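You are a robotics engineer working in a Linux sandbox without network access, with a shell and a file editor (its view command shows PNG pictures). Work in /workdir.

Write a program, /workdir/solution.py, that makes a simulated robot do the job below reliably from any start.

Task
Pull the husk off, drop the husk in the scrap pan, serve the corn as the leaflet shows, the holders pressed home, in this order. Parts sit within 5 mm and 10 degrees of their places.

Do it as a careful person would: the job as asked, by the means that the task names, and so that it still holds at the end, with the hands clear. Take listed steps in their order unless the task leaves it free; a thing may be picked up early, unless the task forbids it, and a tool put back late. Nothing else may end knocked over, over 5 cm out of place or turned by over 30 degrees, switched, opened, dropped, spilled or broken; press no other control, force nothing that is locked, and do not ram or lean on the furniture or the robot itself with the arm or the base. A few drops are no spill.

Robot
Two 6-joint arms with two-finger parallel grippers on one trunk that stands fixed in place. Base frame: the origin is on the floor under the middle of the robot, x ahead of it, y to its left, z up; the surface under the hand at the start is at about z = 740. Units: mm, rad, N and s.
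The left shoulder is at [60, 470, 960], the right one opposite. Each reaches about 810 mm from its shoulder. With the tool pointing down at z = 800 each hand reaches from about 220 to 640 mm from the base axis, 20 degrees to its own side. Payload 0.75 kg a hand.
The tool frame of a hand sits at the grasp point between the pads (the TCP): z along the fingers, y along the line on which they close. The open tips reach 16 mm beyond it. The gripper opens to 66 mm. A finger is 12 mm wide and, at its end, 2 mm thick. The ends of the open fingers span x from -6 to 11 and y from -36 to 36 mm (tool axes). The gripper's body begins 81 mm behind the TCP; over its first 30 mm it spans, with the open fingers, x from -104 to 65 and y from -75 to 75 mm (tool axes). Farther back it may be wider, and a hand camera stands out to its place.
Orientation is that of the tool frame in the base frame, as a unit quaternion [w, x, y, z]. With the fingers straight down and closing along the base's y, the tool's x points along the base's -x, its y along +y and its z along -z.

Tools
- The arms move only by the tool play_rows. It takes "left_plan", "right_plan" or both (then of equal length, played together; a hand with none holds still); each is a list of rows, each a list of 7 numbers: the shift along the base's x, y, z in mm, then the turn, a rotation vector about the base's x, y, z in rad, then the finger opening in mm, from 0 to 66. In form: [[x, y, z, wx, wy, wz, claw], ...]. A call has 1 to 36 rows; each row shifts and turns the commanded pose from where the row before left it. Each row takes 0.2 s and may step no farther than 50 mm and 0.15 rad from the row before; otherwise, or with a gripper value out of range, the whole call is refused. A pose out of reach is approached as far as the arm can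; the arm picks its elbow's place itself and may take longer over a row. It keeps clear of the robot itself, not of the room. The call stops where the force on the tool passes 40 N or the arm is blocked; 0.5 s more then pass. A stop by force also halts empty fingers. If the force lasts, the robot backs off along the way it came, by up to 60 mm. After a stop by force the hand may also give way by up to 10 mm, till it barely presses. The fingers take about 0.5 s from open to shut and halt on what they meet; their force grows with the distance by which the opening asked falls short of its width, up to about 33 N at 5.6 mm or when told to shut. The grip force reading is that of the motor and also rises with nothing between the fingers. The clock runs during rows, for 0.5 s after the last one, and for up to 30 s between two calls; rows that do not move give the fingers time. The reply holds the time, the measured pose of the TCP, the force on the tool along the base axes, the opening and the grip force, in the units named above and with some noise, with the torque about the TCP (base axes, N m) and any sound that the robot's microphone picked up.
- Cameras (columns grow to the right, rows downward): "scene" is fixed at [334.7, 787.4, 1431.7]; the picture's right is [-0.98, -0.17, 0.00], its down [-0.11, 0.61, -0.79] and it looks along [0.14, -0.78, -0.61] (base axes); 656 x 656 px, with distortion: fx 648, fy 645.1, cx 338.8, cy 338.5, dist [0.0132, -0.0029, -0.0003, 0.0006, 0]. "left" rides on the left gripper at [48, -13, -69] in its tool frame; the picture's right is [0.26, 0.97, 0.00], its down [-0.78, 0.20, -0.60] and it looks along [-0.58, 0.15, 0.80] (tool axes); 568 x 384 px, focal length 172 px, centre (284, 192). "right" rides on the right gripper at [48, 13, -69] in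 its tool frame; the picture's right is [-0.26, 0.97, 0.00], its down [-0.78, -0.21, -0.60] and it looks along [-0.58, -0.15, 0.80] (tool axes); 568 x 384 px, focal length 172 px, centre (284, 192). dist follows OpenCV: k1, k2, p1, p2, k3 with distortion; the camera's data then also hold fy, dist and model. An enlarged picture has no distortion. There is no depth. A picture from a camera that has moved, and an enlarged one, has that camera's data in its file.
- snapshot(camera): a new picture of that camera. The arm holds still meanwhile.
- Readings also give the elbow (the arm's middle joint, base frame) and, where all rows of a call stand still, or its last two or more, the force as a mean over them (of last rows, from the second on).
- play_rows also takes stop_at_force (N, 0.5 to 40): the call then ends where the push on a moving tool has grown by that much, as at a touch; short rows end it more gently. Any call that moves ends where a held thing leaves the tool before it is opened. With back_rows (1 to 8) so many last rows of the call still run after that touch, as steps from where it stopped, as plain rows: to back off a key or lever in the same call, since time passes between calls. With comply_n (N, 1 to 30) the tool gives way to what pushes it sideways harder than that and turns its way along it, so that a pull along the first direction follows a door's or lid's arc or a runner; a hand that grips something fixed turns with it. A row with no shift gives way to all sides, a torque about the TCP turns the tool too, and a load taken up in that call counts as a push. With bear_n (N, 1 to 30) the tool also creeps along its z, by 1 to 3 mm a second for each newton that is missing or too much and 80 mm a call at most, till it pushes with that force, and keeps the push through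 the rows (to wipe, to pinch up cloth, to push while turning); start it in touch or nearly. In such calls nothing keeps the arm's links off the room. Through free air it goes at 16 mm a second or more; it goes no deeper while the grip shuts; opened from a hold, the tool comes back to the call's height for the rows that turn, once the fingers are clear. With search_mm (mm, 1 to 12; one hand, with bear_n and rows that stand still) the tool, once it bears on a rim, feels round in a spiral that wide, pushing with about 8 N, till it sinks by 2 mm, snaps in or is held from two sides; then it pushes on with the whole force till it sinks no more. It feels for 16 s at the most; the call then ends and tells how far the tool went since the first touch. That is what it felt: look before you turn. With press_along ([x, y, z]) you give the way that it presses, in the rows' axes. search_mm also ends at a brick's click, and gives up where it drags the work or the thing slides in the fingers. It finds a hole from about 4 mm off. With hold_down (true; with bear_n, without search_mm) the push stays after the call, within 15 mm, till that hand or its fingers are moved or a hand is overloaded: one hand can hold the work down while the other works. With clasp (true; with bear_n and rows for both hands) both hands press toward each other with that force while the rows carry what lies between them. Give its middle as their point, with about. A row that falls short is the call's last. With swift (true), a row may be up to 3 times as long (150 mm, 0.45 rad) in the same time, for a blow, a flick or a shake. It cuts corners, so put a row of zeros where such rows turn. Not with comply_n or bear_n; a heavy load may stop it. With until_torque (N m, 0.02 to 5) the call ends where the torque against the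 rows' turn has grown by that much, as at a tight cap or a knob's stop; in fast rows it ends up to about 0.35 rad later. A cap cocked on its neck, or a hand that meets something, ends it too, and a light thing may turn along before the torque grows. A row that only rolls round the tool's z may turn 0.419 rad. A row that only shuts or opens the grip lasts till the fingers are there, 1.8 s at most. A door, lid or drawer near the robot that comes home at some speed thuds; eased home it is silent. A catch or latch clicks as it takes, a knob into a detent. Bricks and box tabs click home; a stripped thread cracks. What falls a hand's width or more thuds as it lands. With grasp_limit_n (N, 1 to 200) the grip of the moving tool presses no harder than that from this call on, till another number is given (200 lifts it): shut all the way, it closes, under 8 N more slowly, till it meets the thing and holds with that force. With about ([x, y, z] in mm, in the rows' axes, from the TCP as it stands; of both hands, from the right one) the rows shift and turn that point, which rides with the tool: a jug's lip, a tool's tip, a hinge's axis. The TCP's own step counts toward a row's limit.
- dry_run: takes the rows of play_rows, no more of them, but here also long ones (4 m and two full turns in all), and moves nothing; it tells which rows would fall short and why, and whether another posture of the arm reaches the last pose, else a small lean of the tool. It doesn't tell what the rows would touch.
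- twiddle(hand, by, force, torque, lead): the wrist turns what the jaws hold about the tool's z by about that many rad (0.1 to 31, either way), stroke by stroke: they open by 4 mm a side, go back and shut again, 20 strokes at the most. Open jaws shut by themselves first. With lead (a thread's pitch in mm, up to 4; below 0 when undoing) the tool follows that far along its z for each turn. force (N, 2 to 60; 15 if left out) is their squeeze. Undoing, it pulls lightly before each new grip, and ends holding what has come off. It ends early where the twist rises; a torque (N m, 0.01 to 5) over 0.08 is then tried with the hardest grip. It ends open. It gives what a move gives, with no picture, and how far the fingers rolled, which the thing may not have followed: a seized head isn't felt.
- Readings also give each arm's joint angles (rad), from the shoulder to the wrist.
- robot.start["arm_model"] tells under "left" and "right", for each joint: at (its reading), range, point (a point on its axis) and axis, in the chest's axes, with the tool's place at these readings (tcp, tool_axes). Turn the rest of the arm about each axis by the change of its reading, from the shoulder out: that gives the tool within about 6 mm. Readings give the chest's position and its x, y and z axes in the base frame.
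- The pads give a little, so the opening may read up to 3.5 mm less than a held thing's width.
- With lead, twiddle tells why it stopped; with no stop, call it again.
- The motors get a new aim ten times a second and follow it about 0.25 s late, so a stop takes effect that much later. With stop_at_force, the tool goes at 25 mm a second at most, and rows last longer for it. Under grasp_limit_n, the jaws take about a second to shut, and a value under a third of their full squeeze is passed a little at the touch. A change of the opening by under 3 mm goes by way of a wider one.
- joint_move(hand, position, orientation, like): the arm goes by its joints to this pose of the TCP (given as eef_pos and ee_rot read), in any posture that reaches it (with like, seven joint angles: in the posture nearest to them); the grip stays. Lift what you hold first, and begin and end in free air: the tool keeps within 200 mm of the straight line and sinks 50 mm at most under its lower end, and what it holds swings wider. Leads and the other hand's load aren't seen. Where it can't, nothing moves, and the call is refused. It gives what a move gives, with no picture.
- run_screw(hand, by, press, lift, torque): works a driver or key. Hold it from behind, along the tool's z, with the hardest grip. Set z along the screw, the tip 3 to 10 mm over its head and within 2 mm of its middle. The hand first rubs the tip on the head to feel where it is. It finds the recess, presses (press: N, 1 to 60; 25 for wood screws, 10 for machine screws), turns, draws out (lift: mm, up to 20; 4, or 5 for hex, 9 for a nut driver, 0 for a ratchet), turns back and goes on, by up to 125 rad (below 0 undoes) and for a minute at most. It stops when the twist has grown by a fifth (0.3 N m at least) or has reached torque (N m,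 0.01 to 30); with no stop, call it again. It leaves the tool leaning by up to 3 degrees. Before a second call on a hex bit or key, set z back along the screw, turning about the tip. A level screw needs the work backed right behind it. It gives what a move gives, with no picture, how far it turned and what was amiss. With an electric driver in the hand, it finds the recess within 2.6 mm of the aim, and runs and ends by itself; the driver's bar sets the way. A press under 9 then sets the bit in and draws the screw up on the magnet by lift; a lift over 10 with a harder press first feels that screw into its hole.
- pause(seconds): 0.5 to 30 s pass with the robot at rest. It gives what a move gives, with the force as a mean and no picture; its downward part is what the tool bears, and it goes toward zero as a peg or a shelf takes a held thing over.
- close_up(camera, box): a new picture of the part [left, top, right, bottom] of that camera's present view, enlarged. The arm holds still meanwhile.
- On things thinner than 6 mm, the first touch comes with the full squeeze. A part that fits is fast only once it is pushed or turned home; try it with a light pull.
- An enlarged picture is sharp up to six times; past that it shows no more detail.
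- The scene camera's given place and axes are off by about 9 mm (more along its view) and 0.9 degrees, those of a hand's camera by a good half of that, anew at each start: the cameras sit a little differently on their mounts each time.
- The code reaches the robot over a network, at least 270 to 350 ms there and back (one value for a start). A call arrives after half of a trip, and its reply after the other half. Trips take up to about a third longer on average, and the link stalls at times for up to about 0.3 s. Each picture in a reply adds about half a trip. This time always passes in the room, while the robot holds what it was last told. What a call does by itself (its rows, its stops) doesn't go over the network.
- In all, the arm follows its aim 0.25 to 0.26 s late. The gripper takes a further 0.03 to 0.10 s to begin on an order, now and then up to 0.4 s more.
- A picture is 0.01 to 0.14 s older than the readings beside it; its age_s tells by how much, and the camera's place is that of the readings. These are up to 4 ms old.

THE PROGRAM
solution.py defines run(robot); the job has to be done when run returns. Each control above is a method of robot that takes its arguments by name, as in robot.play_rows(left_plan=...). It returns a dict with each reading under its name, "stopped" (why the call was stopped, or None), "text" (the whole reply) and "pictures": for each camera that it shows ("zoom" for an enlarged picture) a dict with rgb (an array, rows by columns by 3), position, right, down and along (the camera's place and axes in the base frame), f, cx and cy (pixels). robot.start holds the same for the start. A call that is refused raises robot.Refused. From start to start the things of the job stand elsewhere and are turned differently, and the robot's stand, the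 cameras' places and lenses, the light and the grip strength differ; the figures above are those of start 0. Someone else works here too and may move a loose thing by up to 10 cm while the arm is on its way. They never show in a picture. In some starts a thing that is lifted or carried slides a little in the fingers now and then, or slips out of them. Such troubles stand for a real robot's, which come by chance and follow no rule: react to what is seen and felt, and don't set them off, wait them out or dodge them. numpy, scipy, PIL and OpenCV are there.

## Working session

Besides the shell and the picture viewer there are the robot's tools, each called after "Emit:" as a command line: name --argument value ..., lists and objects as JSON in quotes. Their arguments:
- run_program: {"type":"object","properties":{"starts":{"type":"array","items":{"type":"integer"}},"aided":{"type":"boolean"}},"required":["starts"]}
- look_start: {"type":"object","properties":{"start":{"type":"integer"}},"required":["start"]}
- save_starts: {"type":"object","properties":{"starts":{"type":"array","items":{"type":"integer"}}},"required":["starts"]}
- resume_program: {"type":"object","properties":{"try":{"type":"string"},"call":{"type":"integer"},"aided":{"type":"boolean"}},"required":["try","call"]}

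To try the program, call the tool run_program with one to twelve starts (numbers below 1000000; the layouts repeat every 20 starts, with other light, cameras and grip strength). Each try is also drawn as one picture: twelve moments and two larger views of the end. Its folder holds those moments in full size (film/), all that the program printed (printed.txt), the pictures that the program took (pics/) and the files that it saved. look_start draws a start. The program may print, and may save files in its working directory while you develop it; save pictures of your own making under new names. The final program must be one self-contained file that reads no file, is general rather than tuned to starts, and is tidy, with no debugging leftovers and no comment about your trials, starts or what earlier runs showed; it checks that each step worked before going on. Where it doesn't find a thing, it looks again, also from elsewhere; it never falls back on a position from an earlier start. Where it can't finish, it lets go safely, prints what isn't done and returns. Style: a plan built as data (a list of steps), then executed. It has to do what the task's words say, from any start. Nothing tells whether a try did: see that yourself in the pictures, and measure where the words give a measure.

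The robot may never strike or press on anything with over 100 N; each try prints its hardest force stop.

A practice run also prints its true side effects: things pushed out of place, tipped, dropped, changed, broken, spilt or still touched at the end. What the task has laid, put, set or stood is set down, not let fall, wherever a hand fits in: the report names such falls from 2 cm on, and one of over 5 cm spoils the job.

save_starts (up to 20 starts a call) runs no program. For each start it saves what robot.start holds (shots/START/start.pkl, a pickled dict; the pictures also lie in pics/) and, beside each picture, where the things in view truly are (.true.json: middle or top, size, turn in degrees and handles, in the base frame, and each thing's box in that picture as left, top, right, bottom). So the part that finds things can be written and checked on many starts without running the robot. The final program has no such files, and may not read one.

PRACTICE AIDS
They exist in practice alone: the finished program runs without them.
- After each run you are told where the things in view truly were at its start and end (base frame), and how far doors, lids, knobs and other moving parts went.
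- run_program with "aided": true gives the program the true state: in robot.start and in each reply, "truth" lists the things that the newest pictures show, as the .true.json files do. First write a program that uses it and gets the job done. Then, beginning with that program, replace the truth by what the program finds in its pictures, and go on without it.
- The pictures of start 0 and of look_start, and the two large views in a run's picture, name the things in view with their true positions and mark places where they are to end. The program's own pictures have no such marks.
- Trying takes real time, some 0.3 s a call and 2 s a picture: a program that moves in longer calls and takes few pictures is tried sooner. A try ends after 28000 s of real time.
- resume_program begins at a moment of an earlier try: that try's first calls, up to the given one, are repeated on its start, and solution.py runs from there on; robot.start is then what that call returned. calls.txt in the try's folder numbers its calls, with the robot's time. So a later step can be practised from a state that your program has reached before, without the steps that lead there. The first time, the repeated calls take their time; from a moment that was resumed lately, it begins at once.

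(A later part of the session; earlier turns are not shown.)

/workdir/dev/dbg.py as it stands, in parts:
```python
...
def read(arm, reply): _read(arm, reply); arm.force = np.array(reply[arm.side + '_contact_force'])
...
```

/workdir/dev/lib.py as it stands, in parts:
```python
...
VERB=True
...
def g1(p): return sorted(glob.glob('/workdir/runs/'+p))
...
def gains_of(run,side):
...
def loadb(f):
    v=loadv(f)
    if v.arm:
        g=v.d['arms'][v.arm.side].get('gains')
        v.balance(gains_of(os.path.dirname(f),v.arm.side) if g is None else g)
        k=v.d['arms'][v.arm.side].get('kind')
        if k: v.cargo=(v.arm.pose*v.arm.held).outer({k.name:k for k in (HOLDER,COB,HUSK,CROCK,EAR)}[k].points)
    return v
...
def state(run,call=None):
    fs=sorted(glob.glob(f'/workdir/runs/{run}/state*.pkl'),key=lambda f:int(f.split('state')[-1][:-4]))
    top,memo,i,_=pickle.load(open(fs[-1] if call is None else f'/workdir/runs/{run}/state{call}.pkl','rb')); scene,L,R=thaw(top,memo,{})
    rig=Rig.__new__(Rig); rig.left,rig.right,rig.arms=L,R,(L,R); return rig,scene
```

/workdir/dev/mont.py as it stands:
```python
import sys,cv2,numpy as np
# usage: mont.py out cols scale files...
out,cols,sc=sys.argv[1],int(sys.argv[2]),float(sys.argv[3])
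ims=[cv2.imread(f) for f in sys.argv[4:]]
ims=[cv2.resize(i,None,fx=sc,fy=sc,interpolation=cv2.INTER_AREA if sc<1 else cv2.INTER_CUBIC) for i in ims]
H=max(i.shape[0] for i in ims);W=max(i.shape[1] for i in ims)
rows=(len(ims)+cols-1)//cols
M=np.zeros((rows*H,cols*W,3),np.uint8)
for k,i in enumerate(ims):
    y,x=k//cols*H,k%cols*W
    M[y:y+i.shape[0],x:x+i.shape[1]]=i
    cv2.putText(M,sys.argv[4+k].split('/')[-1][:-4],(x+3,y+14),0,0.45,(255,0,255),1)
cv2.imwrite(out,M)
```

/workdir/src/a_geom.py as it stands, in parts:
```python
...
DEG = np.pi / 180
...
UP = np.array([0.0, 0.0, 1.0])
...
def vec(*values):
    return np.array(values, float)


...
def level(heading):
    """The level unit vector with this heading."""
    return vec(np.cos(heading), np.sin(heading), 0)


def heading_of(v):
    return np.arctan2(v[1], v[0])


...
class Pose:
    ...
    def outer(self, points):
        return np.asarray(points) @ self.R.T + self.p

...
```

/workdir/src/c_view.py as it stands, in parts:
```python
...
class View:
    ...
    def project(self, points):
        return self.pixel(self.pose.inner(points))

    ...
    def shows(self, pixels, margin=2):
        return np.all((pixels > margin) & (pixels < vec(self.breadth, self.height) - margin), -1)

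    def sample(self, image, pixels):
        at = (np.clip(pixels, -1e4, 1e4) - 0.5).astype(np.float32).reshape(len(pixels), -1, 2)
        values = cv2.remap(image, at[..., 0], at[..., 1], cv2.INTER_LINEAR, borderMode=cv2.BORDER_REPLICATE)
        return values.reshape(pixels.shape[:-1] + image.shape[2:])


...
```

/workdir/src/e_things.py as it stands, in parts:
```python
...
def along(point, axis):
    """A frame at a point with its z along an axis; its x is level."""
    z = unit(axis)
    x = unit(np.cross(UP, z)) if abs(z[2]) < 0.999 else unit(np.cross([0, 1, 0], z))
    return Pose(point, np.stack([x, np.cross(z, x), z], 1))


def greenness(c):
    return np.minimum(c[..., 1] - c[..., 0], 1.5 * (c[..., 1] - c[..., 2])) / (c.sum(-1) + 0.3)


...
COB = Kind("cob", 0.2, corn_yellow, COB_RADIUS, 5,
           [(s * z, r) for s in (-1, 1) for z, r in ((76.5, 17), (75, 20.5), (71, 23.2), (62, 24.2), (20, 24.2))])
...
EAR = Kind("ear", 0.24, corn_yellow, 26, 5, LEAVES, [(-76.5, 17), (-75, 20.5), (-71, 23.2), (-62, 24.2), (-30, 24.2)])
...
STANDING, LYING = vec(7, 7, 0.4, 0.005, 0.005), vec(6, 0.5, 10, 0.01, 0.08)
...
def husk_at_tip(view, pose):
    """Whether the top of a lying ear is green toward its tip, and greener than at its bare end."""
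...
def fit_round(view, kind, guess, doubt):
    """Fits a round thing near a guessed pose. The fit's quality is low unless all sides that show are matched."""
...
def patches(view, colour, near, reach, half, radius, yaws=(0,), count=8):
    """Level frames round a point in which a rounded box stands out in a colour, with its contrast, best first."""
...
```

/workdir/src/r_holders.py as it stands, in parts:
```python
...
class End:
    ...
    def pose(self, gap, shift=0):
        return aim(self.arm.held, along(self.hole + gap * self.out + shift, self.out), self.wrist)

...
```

```bash
cd /workdir && grep -av " down \|File\|raise\|\^\^\|Traceback\|^ *[a-z_.]*(" runs/049_start160/log.txt | cut -c1-220 | sed -n 1,75p; grep -a "File" runs/049_start160/log.txt | head -20 | sed 's/.*line/line/'
```

```text
[0s #0] ===== measure the arms against the server
[77s #30] calibration 0.37 0.62 8
[77s #30] ===== find the pan and the holders
[79s #32] holders [(0.59), (0.52), (0.43), (0.51), (0.18), (0.41), (0.21), (0.15)] [ 528.2 -290.7  740. ]
[82s #34] holders [(0.56), (0.63), (0.55), (0.52), (0.44), (0.52), (0.4), (0.42)] [ 528.2 -290.7  740. ]
[82s #34] ===== find the cobs
[85s #36] ear []
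[85s #36] cob [(0.73), (0.64), (0.34), (0.32), (0.24), (0.21)]
[89s #38] ear []
[89s #38] cob [(0.7), (0.74), (0.34), (0.42), (0.18), (0.53)]
[94s #40] ear []
[94s #40] cob [(0.6), (0.58), (0.38), (0.23), (0.48), (0.15)]
[98s #42] ear [(0.23)]
[98s #42] cob [(0.71), (0.68), (0.26), (0.15), (0.35), (0.27)]
[103s #44] ear [(0.41)]
[103s #44] cob [(0.39), (0.55), (0.39), (0.18), (0.24), (0.14)]
[108s #46] ear []
[108s #46] cob [(0.48), (0.36), (0.34), (0.08), (0.26), (0.1)]
[115s #49] ear [(0.25)]
[115s #49] cob [(0.33), (0.21), (0.2), (0.19), (0.18), (0.16)]
[120s #51] ear []
[120s #51] cob [(0.3), (0.23), (0.19), (0.22), (0.15), (0.12)]
[125s #53] ear []
[125s #53] cob [(0.28), (0.17), (0.35), (0.18), (0.13), (0.09)]
[129s #55] ear []
[129s #55] cob [(0.25), (0.22), (0.3), (0.25), (0.18), (0.16)]
[133s #57] ear []
[133s #57] cob [(0.13), (0.31), (0.32), (0.19), (0.1), (0.19)]
<run_path>.Trouble: the ear and the three bare cobs were not found

[133s #57] TROUBLE find the cobs the ear and the three bare cobs were not found
[136s #58] ===== find the cobs
[139s #60] ear [(0.47)]
[139s #60] cob [(0.7), (0.6), (0.39), (0.49), (0.16), (0.2)]
[139s #60] ===== pull the husk off
[144s #62] see ear v027 [(0.66)] [3.1 7.3 0. ]
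[149s #64] shut left ear 52.6 [1.  0.8 0.9]
[154s #66] see ear v028 [(0.48), (0.52), (0.33)] [-0.6  9.7  5.5]
[157s #67] TEXT right hand out of reach, approached as far as the arm can: row 8 (row 8: joint 2 at its end (1 is at the shoulder); short by 4.0 mm and 0.0 rad)
[157s #67] missed 66.0
    try: _play(rig, commands, hold)
<run_path>.Trouble: a move was cut short: out of reach

[160s #69] TROUBLE pull the husk off a move was cut short: out of reach
[169s #74] ===== pull the husk off
[177s #79] see ear v029 [(0.66)] [-0.2  0.2  0.1]
[182s #81] shut left ear 52.6 [ 2.1 -0.3  0.9]
[186s #83] see ear v030 [(0.32), (0.32), (0.2)] [-2.4 10.4  5.7]
[190s #84] TEXT right hand out of reach, approached as far as the arm can: row 8 (row 8: joint 2 at its end (1 is at the shoulder); short by 5.0 mm and 0.0 rad)
[190s #84] missed 66.0
    try: _play(rig, commands, hold)
<run_path>.Trouble: a move was cut short: out of reach

[193s #86] TROUBLE pull the husk off a move was cut short: out of reach
[202s #91] ===== pull the husk off
[210s #96] see ear v031 [(0.7)] [-1.5 -1.3  0.1]
[217s #99] shut left ear 52.6 [ 0.4 -0.6 -0.2]
[221s #101] see ear v032 [(0.52)] [-0.3  0.8  1.9]
[227s #104] shut right ear 43.9 [-0.3  1.1 -0. ]
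[232s #105] TEXT heard: pop
[232s #105] drawn 133.87894091524527
[236s #108] ===== drop the husk in the scrap pan
[241s #110] pan v033 [4.5 0.  0. ] 0.0
[248s #113] see husk v034 [(0.72)] [-0.6  2.6 -0.3]
[253s #115] shut right husk 52.9 [0.4 1.7 0.2]
[261s #119] pan again [-4.5  0.   0. ]
[272s #125] pan v036 [0.  4.5 0. ] 0.16
[272s #125] ===== make room round the server
[272s #125] slide [0. 0. 0.] [-12.  36.   0.] 4882 0
[279s #127] server v037 0.72 213 [ 0.3 -0.5  1.1 -0.2 -0.  -0. ]
[291s #134] drag [-3.4 15.7  0. ] [  6.8 -11.2  -4.9]
[293s #135] drag [-0.2  6.4  0. ] [  6.2 -10.   -5. ]
[294s #136] drag [0.9 2.2 0. ] [ 5.1 -9.9 -6.1]
[299s #140] server v038 0.75 221 [-2.1 -1.5  0.8  0.  -0.1 -1.4]
[299s #140] slide [-15.   32.2   0. ] [-12.  36.   0.] 24 0
line 2690, in attempt
line 1505, in survey_left
line 2690, in attempt
line 1941, in pull_husk
line 1746, in take
line 414, in move
line 408, in follow
line 2756, in play
line 398, in play
line 2690, in attempt
line 1941, in pull_husk
line 1746, in take
line 414, in move
line 408, in follow
line 2756, in play
line 398, in play
```

```bash
cd /workdir && sed -n 114,282p src/b_arm.py; cat src/p_husk.py
```

```text
    def timed(self, path, speed):
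        """Resamples a joint path into one point a row, easing in and out."""
        dense = [path[0]]
        for q in path[1:]:
            dense += list(np.linspace(dense[-1], q, int(np.abs(q - dense[-1]).max() / 0.05) + 2)[1:])
        poses = [forward(self.side, q) for q in dense]
        steps = [max(np.linalg.norm(b.p - a.p) / (speed / 5), np.linalg.norm(rotvec(b.R @ a.R.T)) / 0.115,
                     np.abs(qb - qa).max() / 0.16, 1e-6)
                 for a, b, qa, qb in zip(poses, poses[1:], dense, dense[1:])]
        rows = np.r_[0, np.cumsum(steps)]
        count = int(np.ceil(rows[-1] + 1.8))
        pace = np.minimum(np.minimum(0.55 * np.arange(1, count + 1), 0.3 * np.arange(count, 0, -1)), 1)
        return [np.array([np.interp(t, rows, column) for column in np.array(dense).T])
                for t in np.cumsum(pace) / pace.sum() * rows[-1]]

    def commands(self, points):
        """The commanded joint angles that make the arm pass through these true ones."""
        out = []
        for before, q in zip([self.q] + points, points):
            self.way = np.where(np.abs(q - before) > 2e-4, np.sign(q - before), self.way)
            out.append(q - self.offset + self.drift + self.lag(q, self.way))
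        self.aim, self.trim = points[-1], np.zeros(3)
        return out

    def step(self, change):
        """The command that moves the joints by a small change, across their slack if they turn back."""
        way = np.where(np.abs(change) > 3e-4, np.sign(change), self.way)
        command = self.command + change + self.lag(self.q, way) - self.lag(self.q, self.way)
        self.way = way
        return command

    def amended(self, change, shift):
        """Adds a small shift of the tool to a change of the joints.

        The wrist, which has little slack, does most of it; the other joints turn back only if they must."""
        J = jacobian(self.side, self.q)
        roll = 100 * vec(0, 0, 0, np.cos(self.q[4]), 0, 1)
        costs, wanted = np.vstack([J, roll, np.diag([100, 100, 100, 10, 10, 3])]), np.r_[shift, np.zeros(7)]
        way = np.where(np.abs(change) > 3e-4, np.sign(change), self.way) * [1, 1, 1, 0, 0, 0]
        more = lsq_linear(costs, wanted, (np.where(way > 0, -change, -1), np.where(way < 0, -change, 1)), "bvls").x
        if np.linalg.norm(J @ more - shift) > 0.2 + 0.4 * np.linalg.norm(shift):
            more = np.linalg.lstsq(costs, wanted, rcond=None)[0]
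        return change + more

    @property
    def error(self):
        """How far the tool, or what it holds, is from where it should be."""
        point = self.held.p if self.thing else np.zeros(3)
        return self.pose.outer(point) - forward(self.side, self.aim).outer(point)

    def steer(self, pose, pressing=np.zeros(3)):
        """The command for a short step to a pose. It makes up for the error, except in the way that it presses.

        A small error is made up for only in part, since the joints stick and then slip."""
        aim = inverse(self.side, pose)
        if aim is None:
            raise Trouble(f"the {self.side} hand cannot reach {pose.p.round()}")
        error = self.error - (self.error @ pressing) * pressing
        trim = np.clip(self.trim - 0.8 * error + 0.5 * np.clip(error, -1.2, 1.2), -7, 7)
        change = self.amended(aim - self.aim, trim - self.trim)
        self.aim, self.trim = aim, trim
        return self.step(change)

    def learn(self, before):
        """After a move through free air: notes what the model missed in the joints that have moved."""
        missed = self.command - self.reading - self.lag(self.q, self.way)
        moved = (self.q - before) * self.way > 0.001
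        self.drift = np.clip(np.where(moved, 0.3 * self.drift + 0.7 * missed, self.drift), -0.03, 0.03)

    def rows(self, commands):
        """Rows for play_rows that lead from the present command through these."""
        out = []
        for q in commands:
            a, b = forward(self.side, self.command), forward(self.side, q)
            step = np.r_[b.p - a.p, rotvec(b.R @ a.R.T)]
            parts = int(max(np.linalg.norm(step[:3]) / 49, np.linalg.norm(step[3:]) / 0.148)) + 1
            out += [[*map(float, step / parts), float(self.claw)]] * parts
            self.command = q
        return out


class Rig:
    """The robot with both arms."""

    def __init__(self, robot):
        self.robot = robot
        self.left, self.right = Arm("left", robot.start), Arm("right", robot.start)
        self.arms = (self.left, self.right)
        self.snaps = 0      # how many have been heard

    def note(self, reply):
        for arm in self.arms:
            arm.read(reply)
        self.snaps += reply["text"].count("snap")

    def sync(self, arm, q):
        """Moves by the joints to true angles q, after which the command is known exactly."""
        command = q - arm.offset + arm.lag(q, 0)
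        pose = forward(arm.side, command)
        x, y, z, w = Rotation.from_matrix(pose.R).as_quat()
        self.note(self.robot.joint_move(hand=arm.side, position=pose.p.tolist(), orientation=[w, x, y, z],
                                        like=np.insert(command, 2, 0).tolist()))
        arm.command, arm.aim, arm.way, arm.astray = command, q, np.zeros(6), False

    def play(self, commands, hold=0):
        """Plays the commands of one or both arms together; hold adds rows that stand still."""
        plans = {arm: arm.rows(qs) for arm, qs in commands.items()}
        length = max(len(rows) for rows in plans.values()) + hold
        for arm, rows in plans.items():
            rows += [[0.0] * 6 + [float(arm.claw)]] * (length - len(rows))
        for first in range(0, length, 36):
            reply = self.robot.play_rows(**{arm.side + "_plan": rows[first:first + 36] for arm, rows in plans.items()})
            self.note(reply)
            if reply["stopped"] or "out of reach" in reply["text"]:
                for arm in plans:
                    arm.command, arm.astray = arm.reading + arm.drift + arm.lag(arm.q, 0), True
                raise Trouble(f"a move was cut short: {reply['stopped'] or 'out of reach'}")

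    def ease(self, commands):
        """Takes one or both arms to commands that lie close by."""
        self.play({arm: [arm.command + (q - arm.command) * t for t in (0.5, 0.9, 1)] for arm, q in commands.items()})

    def follow(self, paths, speed=170, free=True):
        """Takes one or both arms along joint paths; free tells that they touch nothing."""
        before = {arm: arm.q for arm in paths}
        points = {arm: arm.timed(path, speed) for arm, path in paths.items()}
        self.play({arm: arm.commands(qs) for arm, qs in points.items()})
        for arm, qs in points.items():
            if free:
                arm.learn(qs[-4] if len(qs) > 6 else before[arm])

    def move(self, arm, *poses, speed=170, free=True):
        self.follow({arm: arm.line(*poses)}, speed, free)

    def go(self, arm, pose, alone=True):
        """Takes a hand to a pose by way of free air; the other one gives way unless they work together."""
        if alone:
            self.give_way(arm, pose)
        if arm.astray:
            self.move(arm, arm.raised(arm.pose), speed=100, free=False)
            self.sync(arm, arm.q)
        self.follow({arm: arm.route(pose)}, 200)

    def give_way(self, arm, pose):
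        """Parks the other hand if it is near a pose to which this one will go."""
        if (self.other(arm).pose.p[1] - pose.p[1]) * INWARD[arm.side] < 270:
            self.park(self.other(arm))

    def park(self, arm):
        if np.linalg.norm(arm.pose.p - PARKED[arm.side].p) > 25:
            self.go(arm, PARKED[arm.side], alone=False)

    def other(self, arm):
        return self.left if arm is self.right else self.right

    def settle(self, arm, pose):
        """Corrects what friction has left of the error to a pose."""
        for within in (1.5, 1.5, 1.7, 2, 2.4, 2.8):
            if np.linalg.norm(arm.error) < within:
                break
            self.ease({arm: arm.steer(pose)})

    def grip(self, arm, width):
        """Opens or shuts the fingers and returns the opening."""
        arm.claw = width
        self.play({arm: []}, hold=1)
        return arm.width



# ---------------------------------------------------------------- the husk

BARE_END, PULL = -55, 135      # where the cob is held, along its axis, and how far the husk is drawn


def husk_grips(place):
    return lying_grips(place, (60, 52), 55)


def end_grips(at):
    """Grips from the side of the husk's mouth."""
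    return lambda place: lying_grips(place, (228, 222, 217), at, back=45, up=10)


def bring_within_reach(rig, scene, ear):
    """The left hand draws the ear along its axis until the right one can get at the bare end, and the husk has room.

    Where no such move will do, it lifts the ear and lays it where one will."""
    left, right = rig.arms

    def workable(place):
        drawn = [aim(left.held, place.shifted(mm * place.R[:, 2] + 2 * UP), -left.pose.R[:, 2]) for mm in (0, 70, PULL)]
        return (scene.squeeze(left, drawn, left.width) < np.inf and
                all(choose_grip(scene, right, ear, end_grips(at), place) for at in (BARE_END, BARE_END + 12)))

    for mm in range(0, 140, 10):
        if workable(ear.pose.shifted(-mm * ear.axis)):
            if mm:
                rig.move(left, left.pose.shifted(-mm * ear.axis), speed=40, free=False)
            ear.pose = left.pose * left.held
            return
    left.bound = False
    put_aside(rig, scene, left, vec(340, 240, 0), lambda place: 0 if place.R[1, 2] > 0.9 else np.inf)
    raise Trouble("the right hand could not reach the bare end of the cob")


def pull_husk(rig, scene):
    left, right = rig.arms
    empty_hand(rig, scene, left)
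    ear = find(rig, scene, EAR)[0]
    take(rig, scene, left, ear, husk_grips)
    left.bound = True
    bring_within_reach(rig, scene, ear)
    take(rig, scene, right, ear, end_grips(BARE_END))
    right.bound = True
    if right.width > GRIPPED[COB][1]:
        raise Trouble("the right hand has caught the husk")
    rig.move(left, left.pose.shifted(PULL * ear.axis + 2 * UP), speed=45, free=False)
    check_hold(left, right)
    drawn = ((left.pose * left.held).p - (right.pose * right.held).p) @ ear.axis
    log("drawn", drawn)
    if drawn < PULL - 18:
        raise Trouble("the husk did not come off")
    left.thing, left.bound = Thing(HUSK, left.pose * left.held), False
    right.thing = Thing(COB, right.pose * right.held)
    rig.move(right, right.pose.shifted(-4 * UP), speed=25, free=False)
    let_go(rig, scene, right, back=45, up=15)


def look_into_pan(rig, scene):
    """Puts the pan's place right, and returns whether the husk lies in it."""
    arm, known = rig.right, scene.pan
    rig.go(arm, viewpoint(arm, known.p + 30 * UP, 90, 20, 0, 300))
    for view in itertools.chain([rig.look(arm)], (view for view, _ in lookouts(rig, known.p))):
        pan = find_pan(view, known.p)
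        if pan:
            scene.pan = pan
            log("pan", view.name[:4], pan.p - known.p, round(leaves_in_pan(view, pan), 2))
            return leaves_in_pan(view, pan) > 0.07
    raise Trouble("the pan was not found")


def drop_husk(rig, scene):
    left, right = rig.arms
    if not right.thing and look_into_pan(rig, scene) and not left.thing:
        scene.lost = [thing for thing in scene.lost if thing.kind is not HUSK]
        scene.things = [thing for thing in scene.things if thing.kind is not HUSK]
        return
    if not left.thing and not right.thing:
        husk = find(rig, scene, HUSK)[0]
        direct = choose_grip(scene, right, husk, end_grips(-10))
        take(rig, scene, *((right, husk, end_grips(-10)) if direct else (left, husk, husk_grips)))
    if left.thing:
        hand_over(rig, scene, left, along(vec(380, 100, 850), level(85 * DEG)), UP, end_grips(-10))

    def in_pan():
        return aim(right.held, along(scene.pan.outer([-62, 0, 44]), scene.pan.R[:, 0]), UP)

    rig.go(right, in_pan().shifted(vec(-140, -40, 190)))
    pan = find_pan(rig.look(right), scene.pan.p)
    log("pan again", pan and pan.p - scene.pan.p)
    if pan and np.linalg.norm(pan.p - scene.pan.p) > 12:
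        scene.pan = pan
    rig.go(right, in_pan().shifted(90 * UP))
    check_hold(right)
    rig.move(right, in_pan(), speed=80)
    husk = let_go(rig, scene, right, up=110)
    mislay(scene, husk)
    if not look_into_pan(rig, scene):
        raise Trouble("the husk is not seen in the pan")
    scene.lost.remove(husk)
```

```bash
cd /workdir && P=runs/049_start160; ls $P/v0{1,2,3}*.png | sed 's/.*\///' | tr '\n' ' '; python3 dev/mont.py dev/m1.png 3 0.75 $(ls $P/v01[5-7]*.png $P/v026*.png $P/v02[78]*.png $P/v030*.png $P/v032*.png $P/v019*.png); sed -n 1,158p src/e_things.py; sed -n 222,277p src/e_things.py
```

```text
v010_right_calibrate.png v011_right_calibrate.png v012_right_calibrate.png v013_right_survey_right.png v014_right_survey_right.png v015_left_survey_left.png v016_left_survey_left.png v017_left_survey_left.png v018_left_survey_left.png v019_left_survey_left.png v020_left_survey_left.png v021_right_survey_left.png v022_right_survey_left.png v023_right_survey_left.png v024_right_survey_left.png v025_right_survey_left.png v026_left_survey_left.png v027_left_see.png v028_right_see.png v029_left_see.png v030_right_see.png v031_left_see.png v032_right_see.png v033_right_look_into_pan.png v034_right_see.png v035_right_drop_husk.png v036_right_look_into_pan.png v037_left_check_server.png v038_left_check_server.png v039_left_see.png 

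# ---------------------------------------------------------------- round things
# Each has its axis along the z of its frame.

def along(point, axis):
    """A frame at a point with its z along an axis; its x is level."""
    z = unit(axis)
    x = unit(np.cross(UP, z)) if abs(z[2]) < 0.999 else unit(np.cross([0, 1, 0], z))
    return Pose(point, np.stack([x, np.cross(z, x), z], 1))


def greenness(c):
    return np.minimum(c[..., 1] - c[..., 0], 1.5 * (c[..., 1] - c[..., 2])) / (c.sum(-1) + 0.3)


def holder_green(c):
    return 1.5 * np.clip(greenness(c), -0.02, 0.14)


def leaf_green(c):
    return 3.5 * np.clip(greenness(c), -0.06, 0.03)


def corn_yellow(c):
    red = np.maximum(c[..., 0] - c[..., 1], 0)
    return 2.5 * np.clip((c[..., 1] - c[..., 2] - 1.7 * red) / (c.sum(-1) + 0.3), -0.03, 0.09)


def china_white(c):
    """Brightness; in glare, only white has all of its blue."""
    return 0.3 * (c[..., 1] + c[..., 2]) + 1.5 * np.clip(c.min(-1) - 0.9, 0, 0.1)


def tin_grey(c):
    blue = blueness(c)
    return 1.5 * np.where(blue < 0.05, np.clip(blue, -0.12, 0), -0.12)


class Kind:
    """A kind of round thing.

    It has a mass, a colour that sets it off, and convex parts as they look. rest is the height of its axis when it
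    lies, and rough tells how far its outline may stray from the parts (mm)."""

    def __init__(self, name, mass, colour, rest, rough, *parts):
        self.name, self.mass, self.colour, self.rest, self.rough = name, mass, colour, rest, rough
        self.parts = [turned_part(*profile) for profile in parts]
        self.points = np.vstack([turned_part(*filled_in(profile)) for profile in parts])
        self.radius = self.points[:, 0].max()
        self.ends = vec(self.points[:, 2].min(), self.points[:, 2].max())


# A holder's frame lies under its collar, and z points along the handle, away from the spike.
# An ear is a cob in its husk. Ear and husk have the frame of that cob, and z points to the husk's tip.
# The other frames lie in the middle.
SPIKE, HANDLE = 20.0, 40.0
COB_RADIUS, COB_END, COB_AXIS_Z = 22.0, 75.0, 30.5
CROCK_HALF = 18.0

HOLDER = Kind("holder", 0.0, holder_green, 10, 2.2, [(0, 10.9), (0.8, 11.25), (3, 11.25), (5, 8.3)],
              [(5, 8.1), (35, 8.1), (39, 7), (HANDLE, 6)])
COLLAR_RIM = circle(vec(0, 0, 3), HOLDER.radius, 120)
COB = Kind("cob", 0.2, corn_yellow, COB_RADIUS, 5,
           [(s * z, r) for s in (-1, 1) for z, r in ((76.5, 17), (75, 20.5), (71, 23.2), (62, 24.2), (20, 24.2))])
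LEAVES = [(-36, 28), (20, 28), (80, 28), (108, 23), (122, 15), (132, 7)]
HUSK = Kind("husk", 0.04, leaf_green, 26, 5, LEAVES)
EAR = Kind("ear", 0.24, corn_yellow, 26, 5, LEAVES, [(-76.5, 17), (-75, 20.5), (-71, 23.2), (-62, 24.2), (-30, 24.2)])
CROCK = Kind("crock", 0.08, china_white, 22, 0.8, [(-CROCK_HALF, 22), (CROCK_HALF, 22)])

# Doubt about a pose: mm along its own x, y and z, and rad about its x and y.
STANDING, LYING = vec(7, 7, 0.4, 0.005, 0.005), vec(6, 0.5, 10, 0.01, 0.08)
IN_THE_AIR, IN_OWN_HAND = vec(1.5, 1.5, 4, 0.05, 0.04), vec(2, 2, 2, 0.06, 0.06)
HANGING, PERCHED = vec(2, 2, 1.5, 0.005, 0.005), vec(5, 5, 6, 0.005, 0.005)


def fit_pose(view, guess, doubt, features, reaches):
    def pose(x):
        return guess * Pose(np.zeros(3), np.eye(3)).nudged(np.r_[x * doubt, 0])

    fit = EdgeFit(view, lambda x: pose(x).inverse() * view.pose, np.zeros(5), features, reaches)
    fit.pose, fit.quality = pose(fit.x), fit.share
    return fit


def husk_at_tip(view, pose):
    """Whether the top of a lying ear is green toward its tip, and greener than at its bare end."""
    def green(first, last):
        x, z = np.meshgrid(np.arange(-12, 13, 3), np.arange(first, last, 3))
        top = pose.outer(np.stack([x, np.full(x.shape, 21), z], -1))
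        return np.median(greenness(view.sample(view.image, view.project(top))))

    return green(-30, 70) > max(0.004, green(-70, -42) + 0.005)


def whiter_than_ground(view, pose):
    """Whether the upper side of a lying crock is white, and paler than most of what is seen round it."""
    def paleness(c):
        return c.min(-1) - 0.5 * np.ptp(c, axis=-1)

    side = pose.outer([(x, 20, z) for x in range(-10, 11, 5) for z in range(-10, 11, 5)])
    ground = along(pose.p, view.pose.p - pose.p).outer(circle(0, 38, 36)[:, :3])
    side, ground = (view.sample(view.image, view.project(points)) for points in (side, ground))
    white = abs(np.median(blueness(side))) < 0.035
    return white and np.median(paleness(side)) > np.percentile(paleness(ground), 80) + 0.06


def fit_tipped(view, guess, turns=range(-12, 13, 4)):
    """Fits the crock lying on its side, trying these turns. In the shade it is darker than wood, so any edge counts."""
    def outline(eye):
        return silhouette(CROCK.parts, eye, 1.5 * np.linalg.norm(eye.p) / view.f)

    def any_step(profile):
        return np.linalg.norm(profile[:, 2:] - profile[:, :-2], axis=-1)

    def best_shifted(pose):
        edges = outline(pose.inverse() * view.pose)
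        points = pose.outer(edges[:, :3]) + shifts[:, None]
        across = 1.3 * unit(np.cross(edges[:, 3:] @ pose.R.T, pose.p - view.pose.p))
        inner, outer = (view.sample(view.image, view.project(points + way * across)) for way in (1, -1))
        return pose.shifted(shifts[np.sqrt(np.linalg.norm(inner - outer, axis=-1).clip(0, 0.2)).mean(1).argmax()])

    view = view.coarser(max(1, 0.6 * view.f / np.linalg.norm(guess.p - view.pose.p)))
    shifts = np.array([(x, y, 0) for x in range(-16, 17, 2) for y in range(-16, 17, 2)])
    starts = [best_shifted(along(guess.p, rot_z(a * DEG) @ guess.R[:, 2])) for a in turns]
    fit = best(fit_pose(view, pose, LYING * [1, 1, 1, 1, 3], [(unhidden(view, outline), any_step)], (3, 2, 1.3, 1.3))
               for pose in [pose for pose in starts if whiter_than_ground(view, pose)] or [guess])
    fit.quality = fit.score / len(outline(fit.pose.inverse() * view.pose)) * whiter_than_ground(view, fit.pose)
    return fit


def fit_husk(view, guess):
    """Fits the husk where it lies; it may have tipped onto its tapered end."""
    axis, middle = unit(guess.R[:, 2] * [1, 1, 0]) - 0.22 * UP, HUSK.ends.mean()
    tipped = along(guess.outer((middle + 10) * UP) - 4 * UP - middle * axis, axis)
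    return best(fit_round(view, HUSK, pose, LYING * [1, 4, 1, 10, 1]) for pose in (guess, tipped))


def fit_round(view, kind, guess, doubt):
    """Fits a round thing near a guessed pose. The fit's quality is low unless all sides that show are matched."""
    def outline(eye):
        return silhouette(kind.parts, eye, max(0.5, 1.5 * np.linalg.norm(eye.p) / view.f))

    if kind is CROCK and abs(guess.R[2, 2]) < 0.5:
        return fit_tipped(view, guess)
    if kind is HUSK and doubt is LYING:
        return fit_husk(view, guess)
    view = view.coarser(max(1, kind.rough / 2 * view.f / np.linalg.norm(guess.p - view.pose.p)))
    reaches = np.geomspace(7 + kind.rough, kind.rough, 4)[[0, 1, 2, 3, 3]]
    fit = fit_pose(view, guess, doubt, [(unhidden(view, outline), colour_step(kind.colour))], reaches)
    if fit.score:
        eye = fit.pose.inverse() * view.pose
        fit.quality = min(fit.share, fit.score / (0.6 * len(outline(eye))))
        if abs(unit(eye.p)[2]) < 0.9:
            ends = np.abs(fit.points[:, 2] - kind.ends.mean()) > 0.46 * np.ptp(kind.ends)
            fit.quality = min(fit.quality, 0.2 + fit.good[ends].sum() / (ends.sum() + 2))
    return fit

    contrasts = []
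    for yaw in yaws:
        depth = box_distance((stencil @ rot_z(yaw))[..., :2], half, radius)
        bands = [(band / band.sum()).astype(np.float32) for band in (abs(depth + 9) < 8, abs(depth - 6.5) < 4.5)]
        (inner, outer), shares = ([cv2.filter2D(image, -1, band) for band in bands] for image in (value, seen))
        shown = np.clip(np.minimum(*shares), 0, 1)
        contrasts.append((inner / np.maximum(shares[0], 0.1) - outer / np.maximum(shares[1], 0.1))
                         * np.sqrt(shown) * (shown > 0.35))
    contrast = np.max(contrasts, 0) * (np.linalg.norm(ground - near, axis=-1) < reach)
    found = []
    while len(found) < count and contrast.max() > 0.015:
        top = np.unravel_index(contrast.argmax(), contrast.shape)
        frame = Pose(ground[top], rot_z(yaws[np.argmax([c[top] for c in contrasts])]))
        found.append((frame, contrast[top]))
        contrast[box_distance(frame.inner(ground)[..., :2], half, radius) < 0.5 * min(half)] = 0
    return found


def find_lying(view, kind, near, reach, count):
    """Fits of things of this kind whose axes lie level round a point."""
    half, fits = vec(np.ptp(kind.ends) / 2, kind.radius), []
    for frame, _ in patches(view, kind.colour, near, reach, half, 8, np.arange(0, 180, 6) * DEG, count):
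        guesses = [along(frame.p - kind.ends.mean() * axis, axis) for axis in (frame.R[:, 0], -frame.R[:, 0])]
        both = (fit_round(view, kind, guess, LYING) for guess in guesses)
        fits.append(fit_tipped(view, guesses[0], range(-90, 90, 10)) if kind is CROCK else
                    best(fit for fit in both if kind is not EAR or husk_at_tip(view, fit.pose)))
    return [fit for fit in fits if fit]


def find_standing(view, kind, near, reach, count):
    """Fits of things of this kind that stand round a point."""
    middle = kind.ends.mean() * UP
    found = patches(view, kind.colour, near + middle, reach, vec(1, 1) * kind.radius, kind.radius, count=count)
    return [fit_round(view, kind, along(frame.p - middle, UP), STANDING) for frame, _ in found]


PAN_HALF = vec(137.5, 62.5, 50)


def find_pan(view, near):
    """The pan's frame on the table, with x along it toward the left; or None."""
    rim = vec(*near[:2], TABLE + PAN_HALF[2])
    for frame, contrast in patches(view, tin_grey, rim, 200, PAN_HALF[:2], 15, np.arange(44, 137, 2) * DEG, 1):
        if contrast > 0.045:
            return frame.shifted(-PAN_HALF[2] * UP)
    return None


def leaves_in_pan(view, pan):
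    """The part of the pan's floor that leaves are seen to cover. In strong light they look yellow."""
    x, y = np.meshgrid(np.arange(-120, 121, 3), np.arange(-45, 46, 3))
    pixels = view.project(pan.outer(np.stack([x, y, 0 * x + 35], -1)))
    seen = view.shows(pixels) & (view.sample(finger_mask(view).astype(np.uint8), pixels) == 0)
    return np.mean(seen & (corn_yellow(view.sample(view.image, pixels)) > 0.07))
```

View /workdir/dev/m1.png

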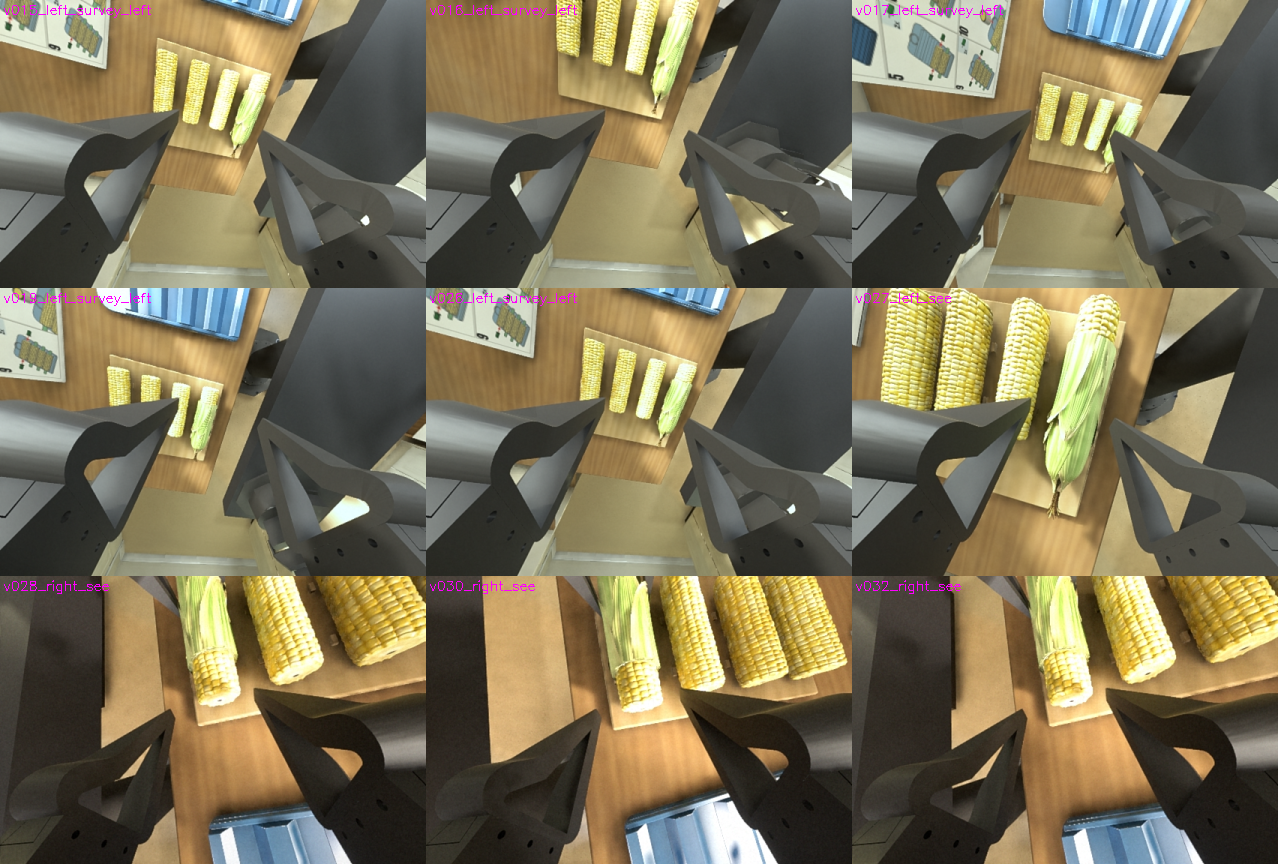

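```bash
cd /workdir/dev && cat > t82.py <<'E'
exec(open('lib.py').read())
truth=along(vec(330,248,778),level(89*DEG))
for f in g1('049_start160/v0[12]*_left_survey_left.png'):
    v=loadb(f); 
    half=vec(np.ptp(EAR.ends)/2,EAR.radius)
    ps=patches(v,EAR.colour,vec(440,255,778),220,half,8,np.arange(0,180,6)*DEG,6)
    fit=fit_round(v,EAR,truth,LYING)
    def green(first,last,pose=fit.pose):
        x, z = np.meshgrid(np.arange(-12, 13, 3), np.arange(first, last, 3))
        top = pose.outer(np.stack([x, np.full(x.shape, 21), z], -1))
        return round(float(np.median(greenness(v.sample(v.image, v.project(top))))),4)
    print(f[-26:-20],[(p.p[:2].round().tolist(),round(heading_of(p.R[:,0])/DEG),round(float(c),3)) for p,c in ps][:6],'\n   at truth',round(fit.quality,2),fit.pose.p,green(-30,70),green(-70,-42),husk_at_tip(v,fit.pose))
print(gains_of('/workdir/runs/049_start160','left'))
E
python3 t82.py; cd ..; for f in runs/0{3[6-9],4}*_start*/log.txt; do echo -n "$(grep -ac '\] ear \[' $f)/$(grep -ac '\] holders \[' $f) "; done
```

```text
/v015_ [([562.0, 287.0], 90, 0.114), ([330.0, 271.0], 90, 0.097), ([486.0, 237.0], 90, 0.087), ([372.0, 267.0], 90, 0.062), ([564.0, 167.0], 90, 0.051), ([486.0, 357.0], 90, 0.04)] 
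   at truth 0.38 [329.8  249.83 778.  ] 0.001 -0.0072 False
/v016_ [([334.0, 267.0], 90, 0.105), ([566.0, 231.0], 90, 0.093), ([488.0, 231.0], 90, 0.086), ([564.0, 351.0], 90, 0.061), ([410.0, 233.0], 90, 0.058), ([334.0, 387.0], 90, 0.044)] 
   at truth 0.44 [331.32 251.02 778.03] 0.0025 -0.008 False
/v017_ [([564.0, 287.0], 90, 0.104), ([484.0, 239.0], 90, 0.093), ([408.0, 261.0], 90, 0.072), ([564.0, 167.0], 90, 0.054), ([336.0, 267.0], 90, 0.051), ([634.0, 295.0], 18, 0.042)] 
   at truth 0.47 [330.03 251.41 777.98] -0.0116 0.0004 False
/v018_ [([564.0, 231.0], 90, 0.098), ([486.0, 231.0], 90, 0.093), ([328.0, 269.0], 90, 0.092), ([408.0, 235.0], 90, 0.062), ([566.0, 351.0], 90, 0.057), ([346.0, 389.0], 72, 0.043)] 
   at truth 0.63 [331.72 248.69 778.1 ] 0.0008 -0.0055 False
/v019_ [([334.0, 275.0], 90, 0.103), ([564.0, 287.0], 90, 0.09), ([410.0, 257.0], 90, 0.062), ([488.0, 261.0], 90, 0.061), ([564.0, 153.0], 90, 0.057), ([624.0, 257.0], 36, 0.044)] 
   at truth 0.41 [331.65 247.73 778.01] 0.0073 -0.001 True
/v020_ [([484.0, 249.0], 90, 0.087), ([328.0, 283.0], 90, 0.078), ([372.0, 253.0], 90, 0.052), ([556.0, 211.0], 162, 0.038), ([486.0, 369.0], 90, 0.035), ([340.0, 403.0], 78, 0.034)] 
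   at truth 0.48 [328.11 246.89 777.99] 0.0012 -0.0047 False
/v026_ [([562.0, 287.0], 90, 0.115), ([330.0, 271.0], 90, 0.109), ([486.0, 237.0], 90, 0.091), ([410.0, 265.0], 90, 0.066), ([564.0, 167.0], 90, 0.052), ([336.0, 391.0], 84, 0.043)] 
   at truth 0.41 [329.59 253.67 778.04] 0.0065 -0.0061 True
[1.03 1.   1.01]
0/0 0/0 1/2 1/2 1/2 1/2 1/2 1/2 1/2 1/2 1/2 1/2 1/2 1/2 1/1 1/2 1/1 1/2 1/1 1/2 1/1 1/2 1/2 1/2 0/0 0/0 0/0 0/0 0/0 0/0 1/2 12/2 1/1 1/2 1/2 1/2 1/2 1/2 1/1 1/2 1/1 1/1 1/2 
```

```bash
cd /workdir/dev && cat > t83.py <<'E'
exec(open('lib.py').read()); VERB=False
def greens(v,pose,first,last):
    x, z = np.meshgrid(np.arange(-12, 13, 3), np.arange(first, last, 3))
    top = pose.outer(np.stack([x, np.full(x.shape, 21), z], -1))
    return greenness(v.sample(v.image, v.project(top)))
rows=[]
for f in g1('0[34]*_start*/v0*_left_survey_left.png'):
    run=os.path.dirname(f)
    ss=sorted(int(s.split('state')[-1][:-4]) for s in glob.glob(run+'/state*.pkl'))
    try:
        for c in ss:
            rig,scene=state(os.path.basename(run),c)
            if scene.board: break
    except Exception as e: continue
    v=loadb(f)
    ear=[t for t in scene.things if t.kind is EAR]
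    if not ear: continue
    ear=ear[0]
    if not v.shows(v.project(ear.pose.p),20): continue
    def st(p): return [np.percentile(greens(v,p,-30,70),q) for q in (50,75)]+[np.percentile(greens(v,p,-70,-42),q) for q in (50,75)]
    e=st(ear.pose); rev=st(along(ear.pose.p+56*ear.axis,-ear.axis))
    cs=[st(along(t.pose.p+4*UP,s*t.axis)) for t in scene.things if t.kind is COB for s in (1,-1)]
    rows.append((f[13:-21],e,rev,cs))
sc=lambda s,k: min(s[k]-0.004, s[k]-s[2+k]-0.005)*1000
for k in (0,1):
    print('pct',k); 
    print(' ear ',np.sort([sc(r[1],k) for r in rows])[:14].round(1))
    print(' rev ',np.sort([sc(r[2],k) for r in rows])[-8:].round(1))
    print(' cob ',np.sort([sc(c,k) for r in rows for c in r[3]])[-8:].round(1))
print(len(rows))
E
timeout 550 python3 t83.py
```

```text
pct 0
 ear  [-6.4 -4.  -3.9 -2.1 -1.8  0.6  1.9  2.8  3.1  3.6  4.3  4.3  4.6  5.1]
 rev  [11.2 11.2 11.3 11.7 12.3 12.5 13.2 14.1]
 cob  [-4.7 -4.5 -4.4 -4.3 -4.  -2.6 -2.4 -0.7]
pct 1
 ear  [-5.2 -0.5  2.4  2.8  2.8  2.8  4.3  4.7  8.8  9.   9.2  9.6  9.7 10.4]
 rev  [12.8 13.  13.2 13.6 13.9 14.  15.  15.2]
 cob  [-4.6 -4.4 -4.  -3.8 -3.2 -2.7 -2.7  1.5]
67
```

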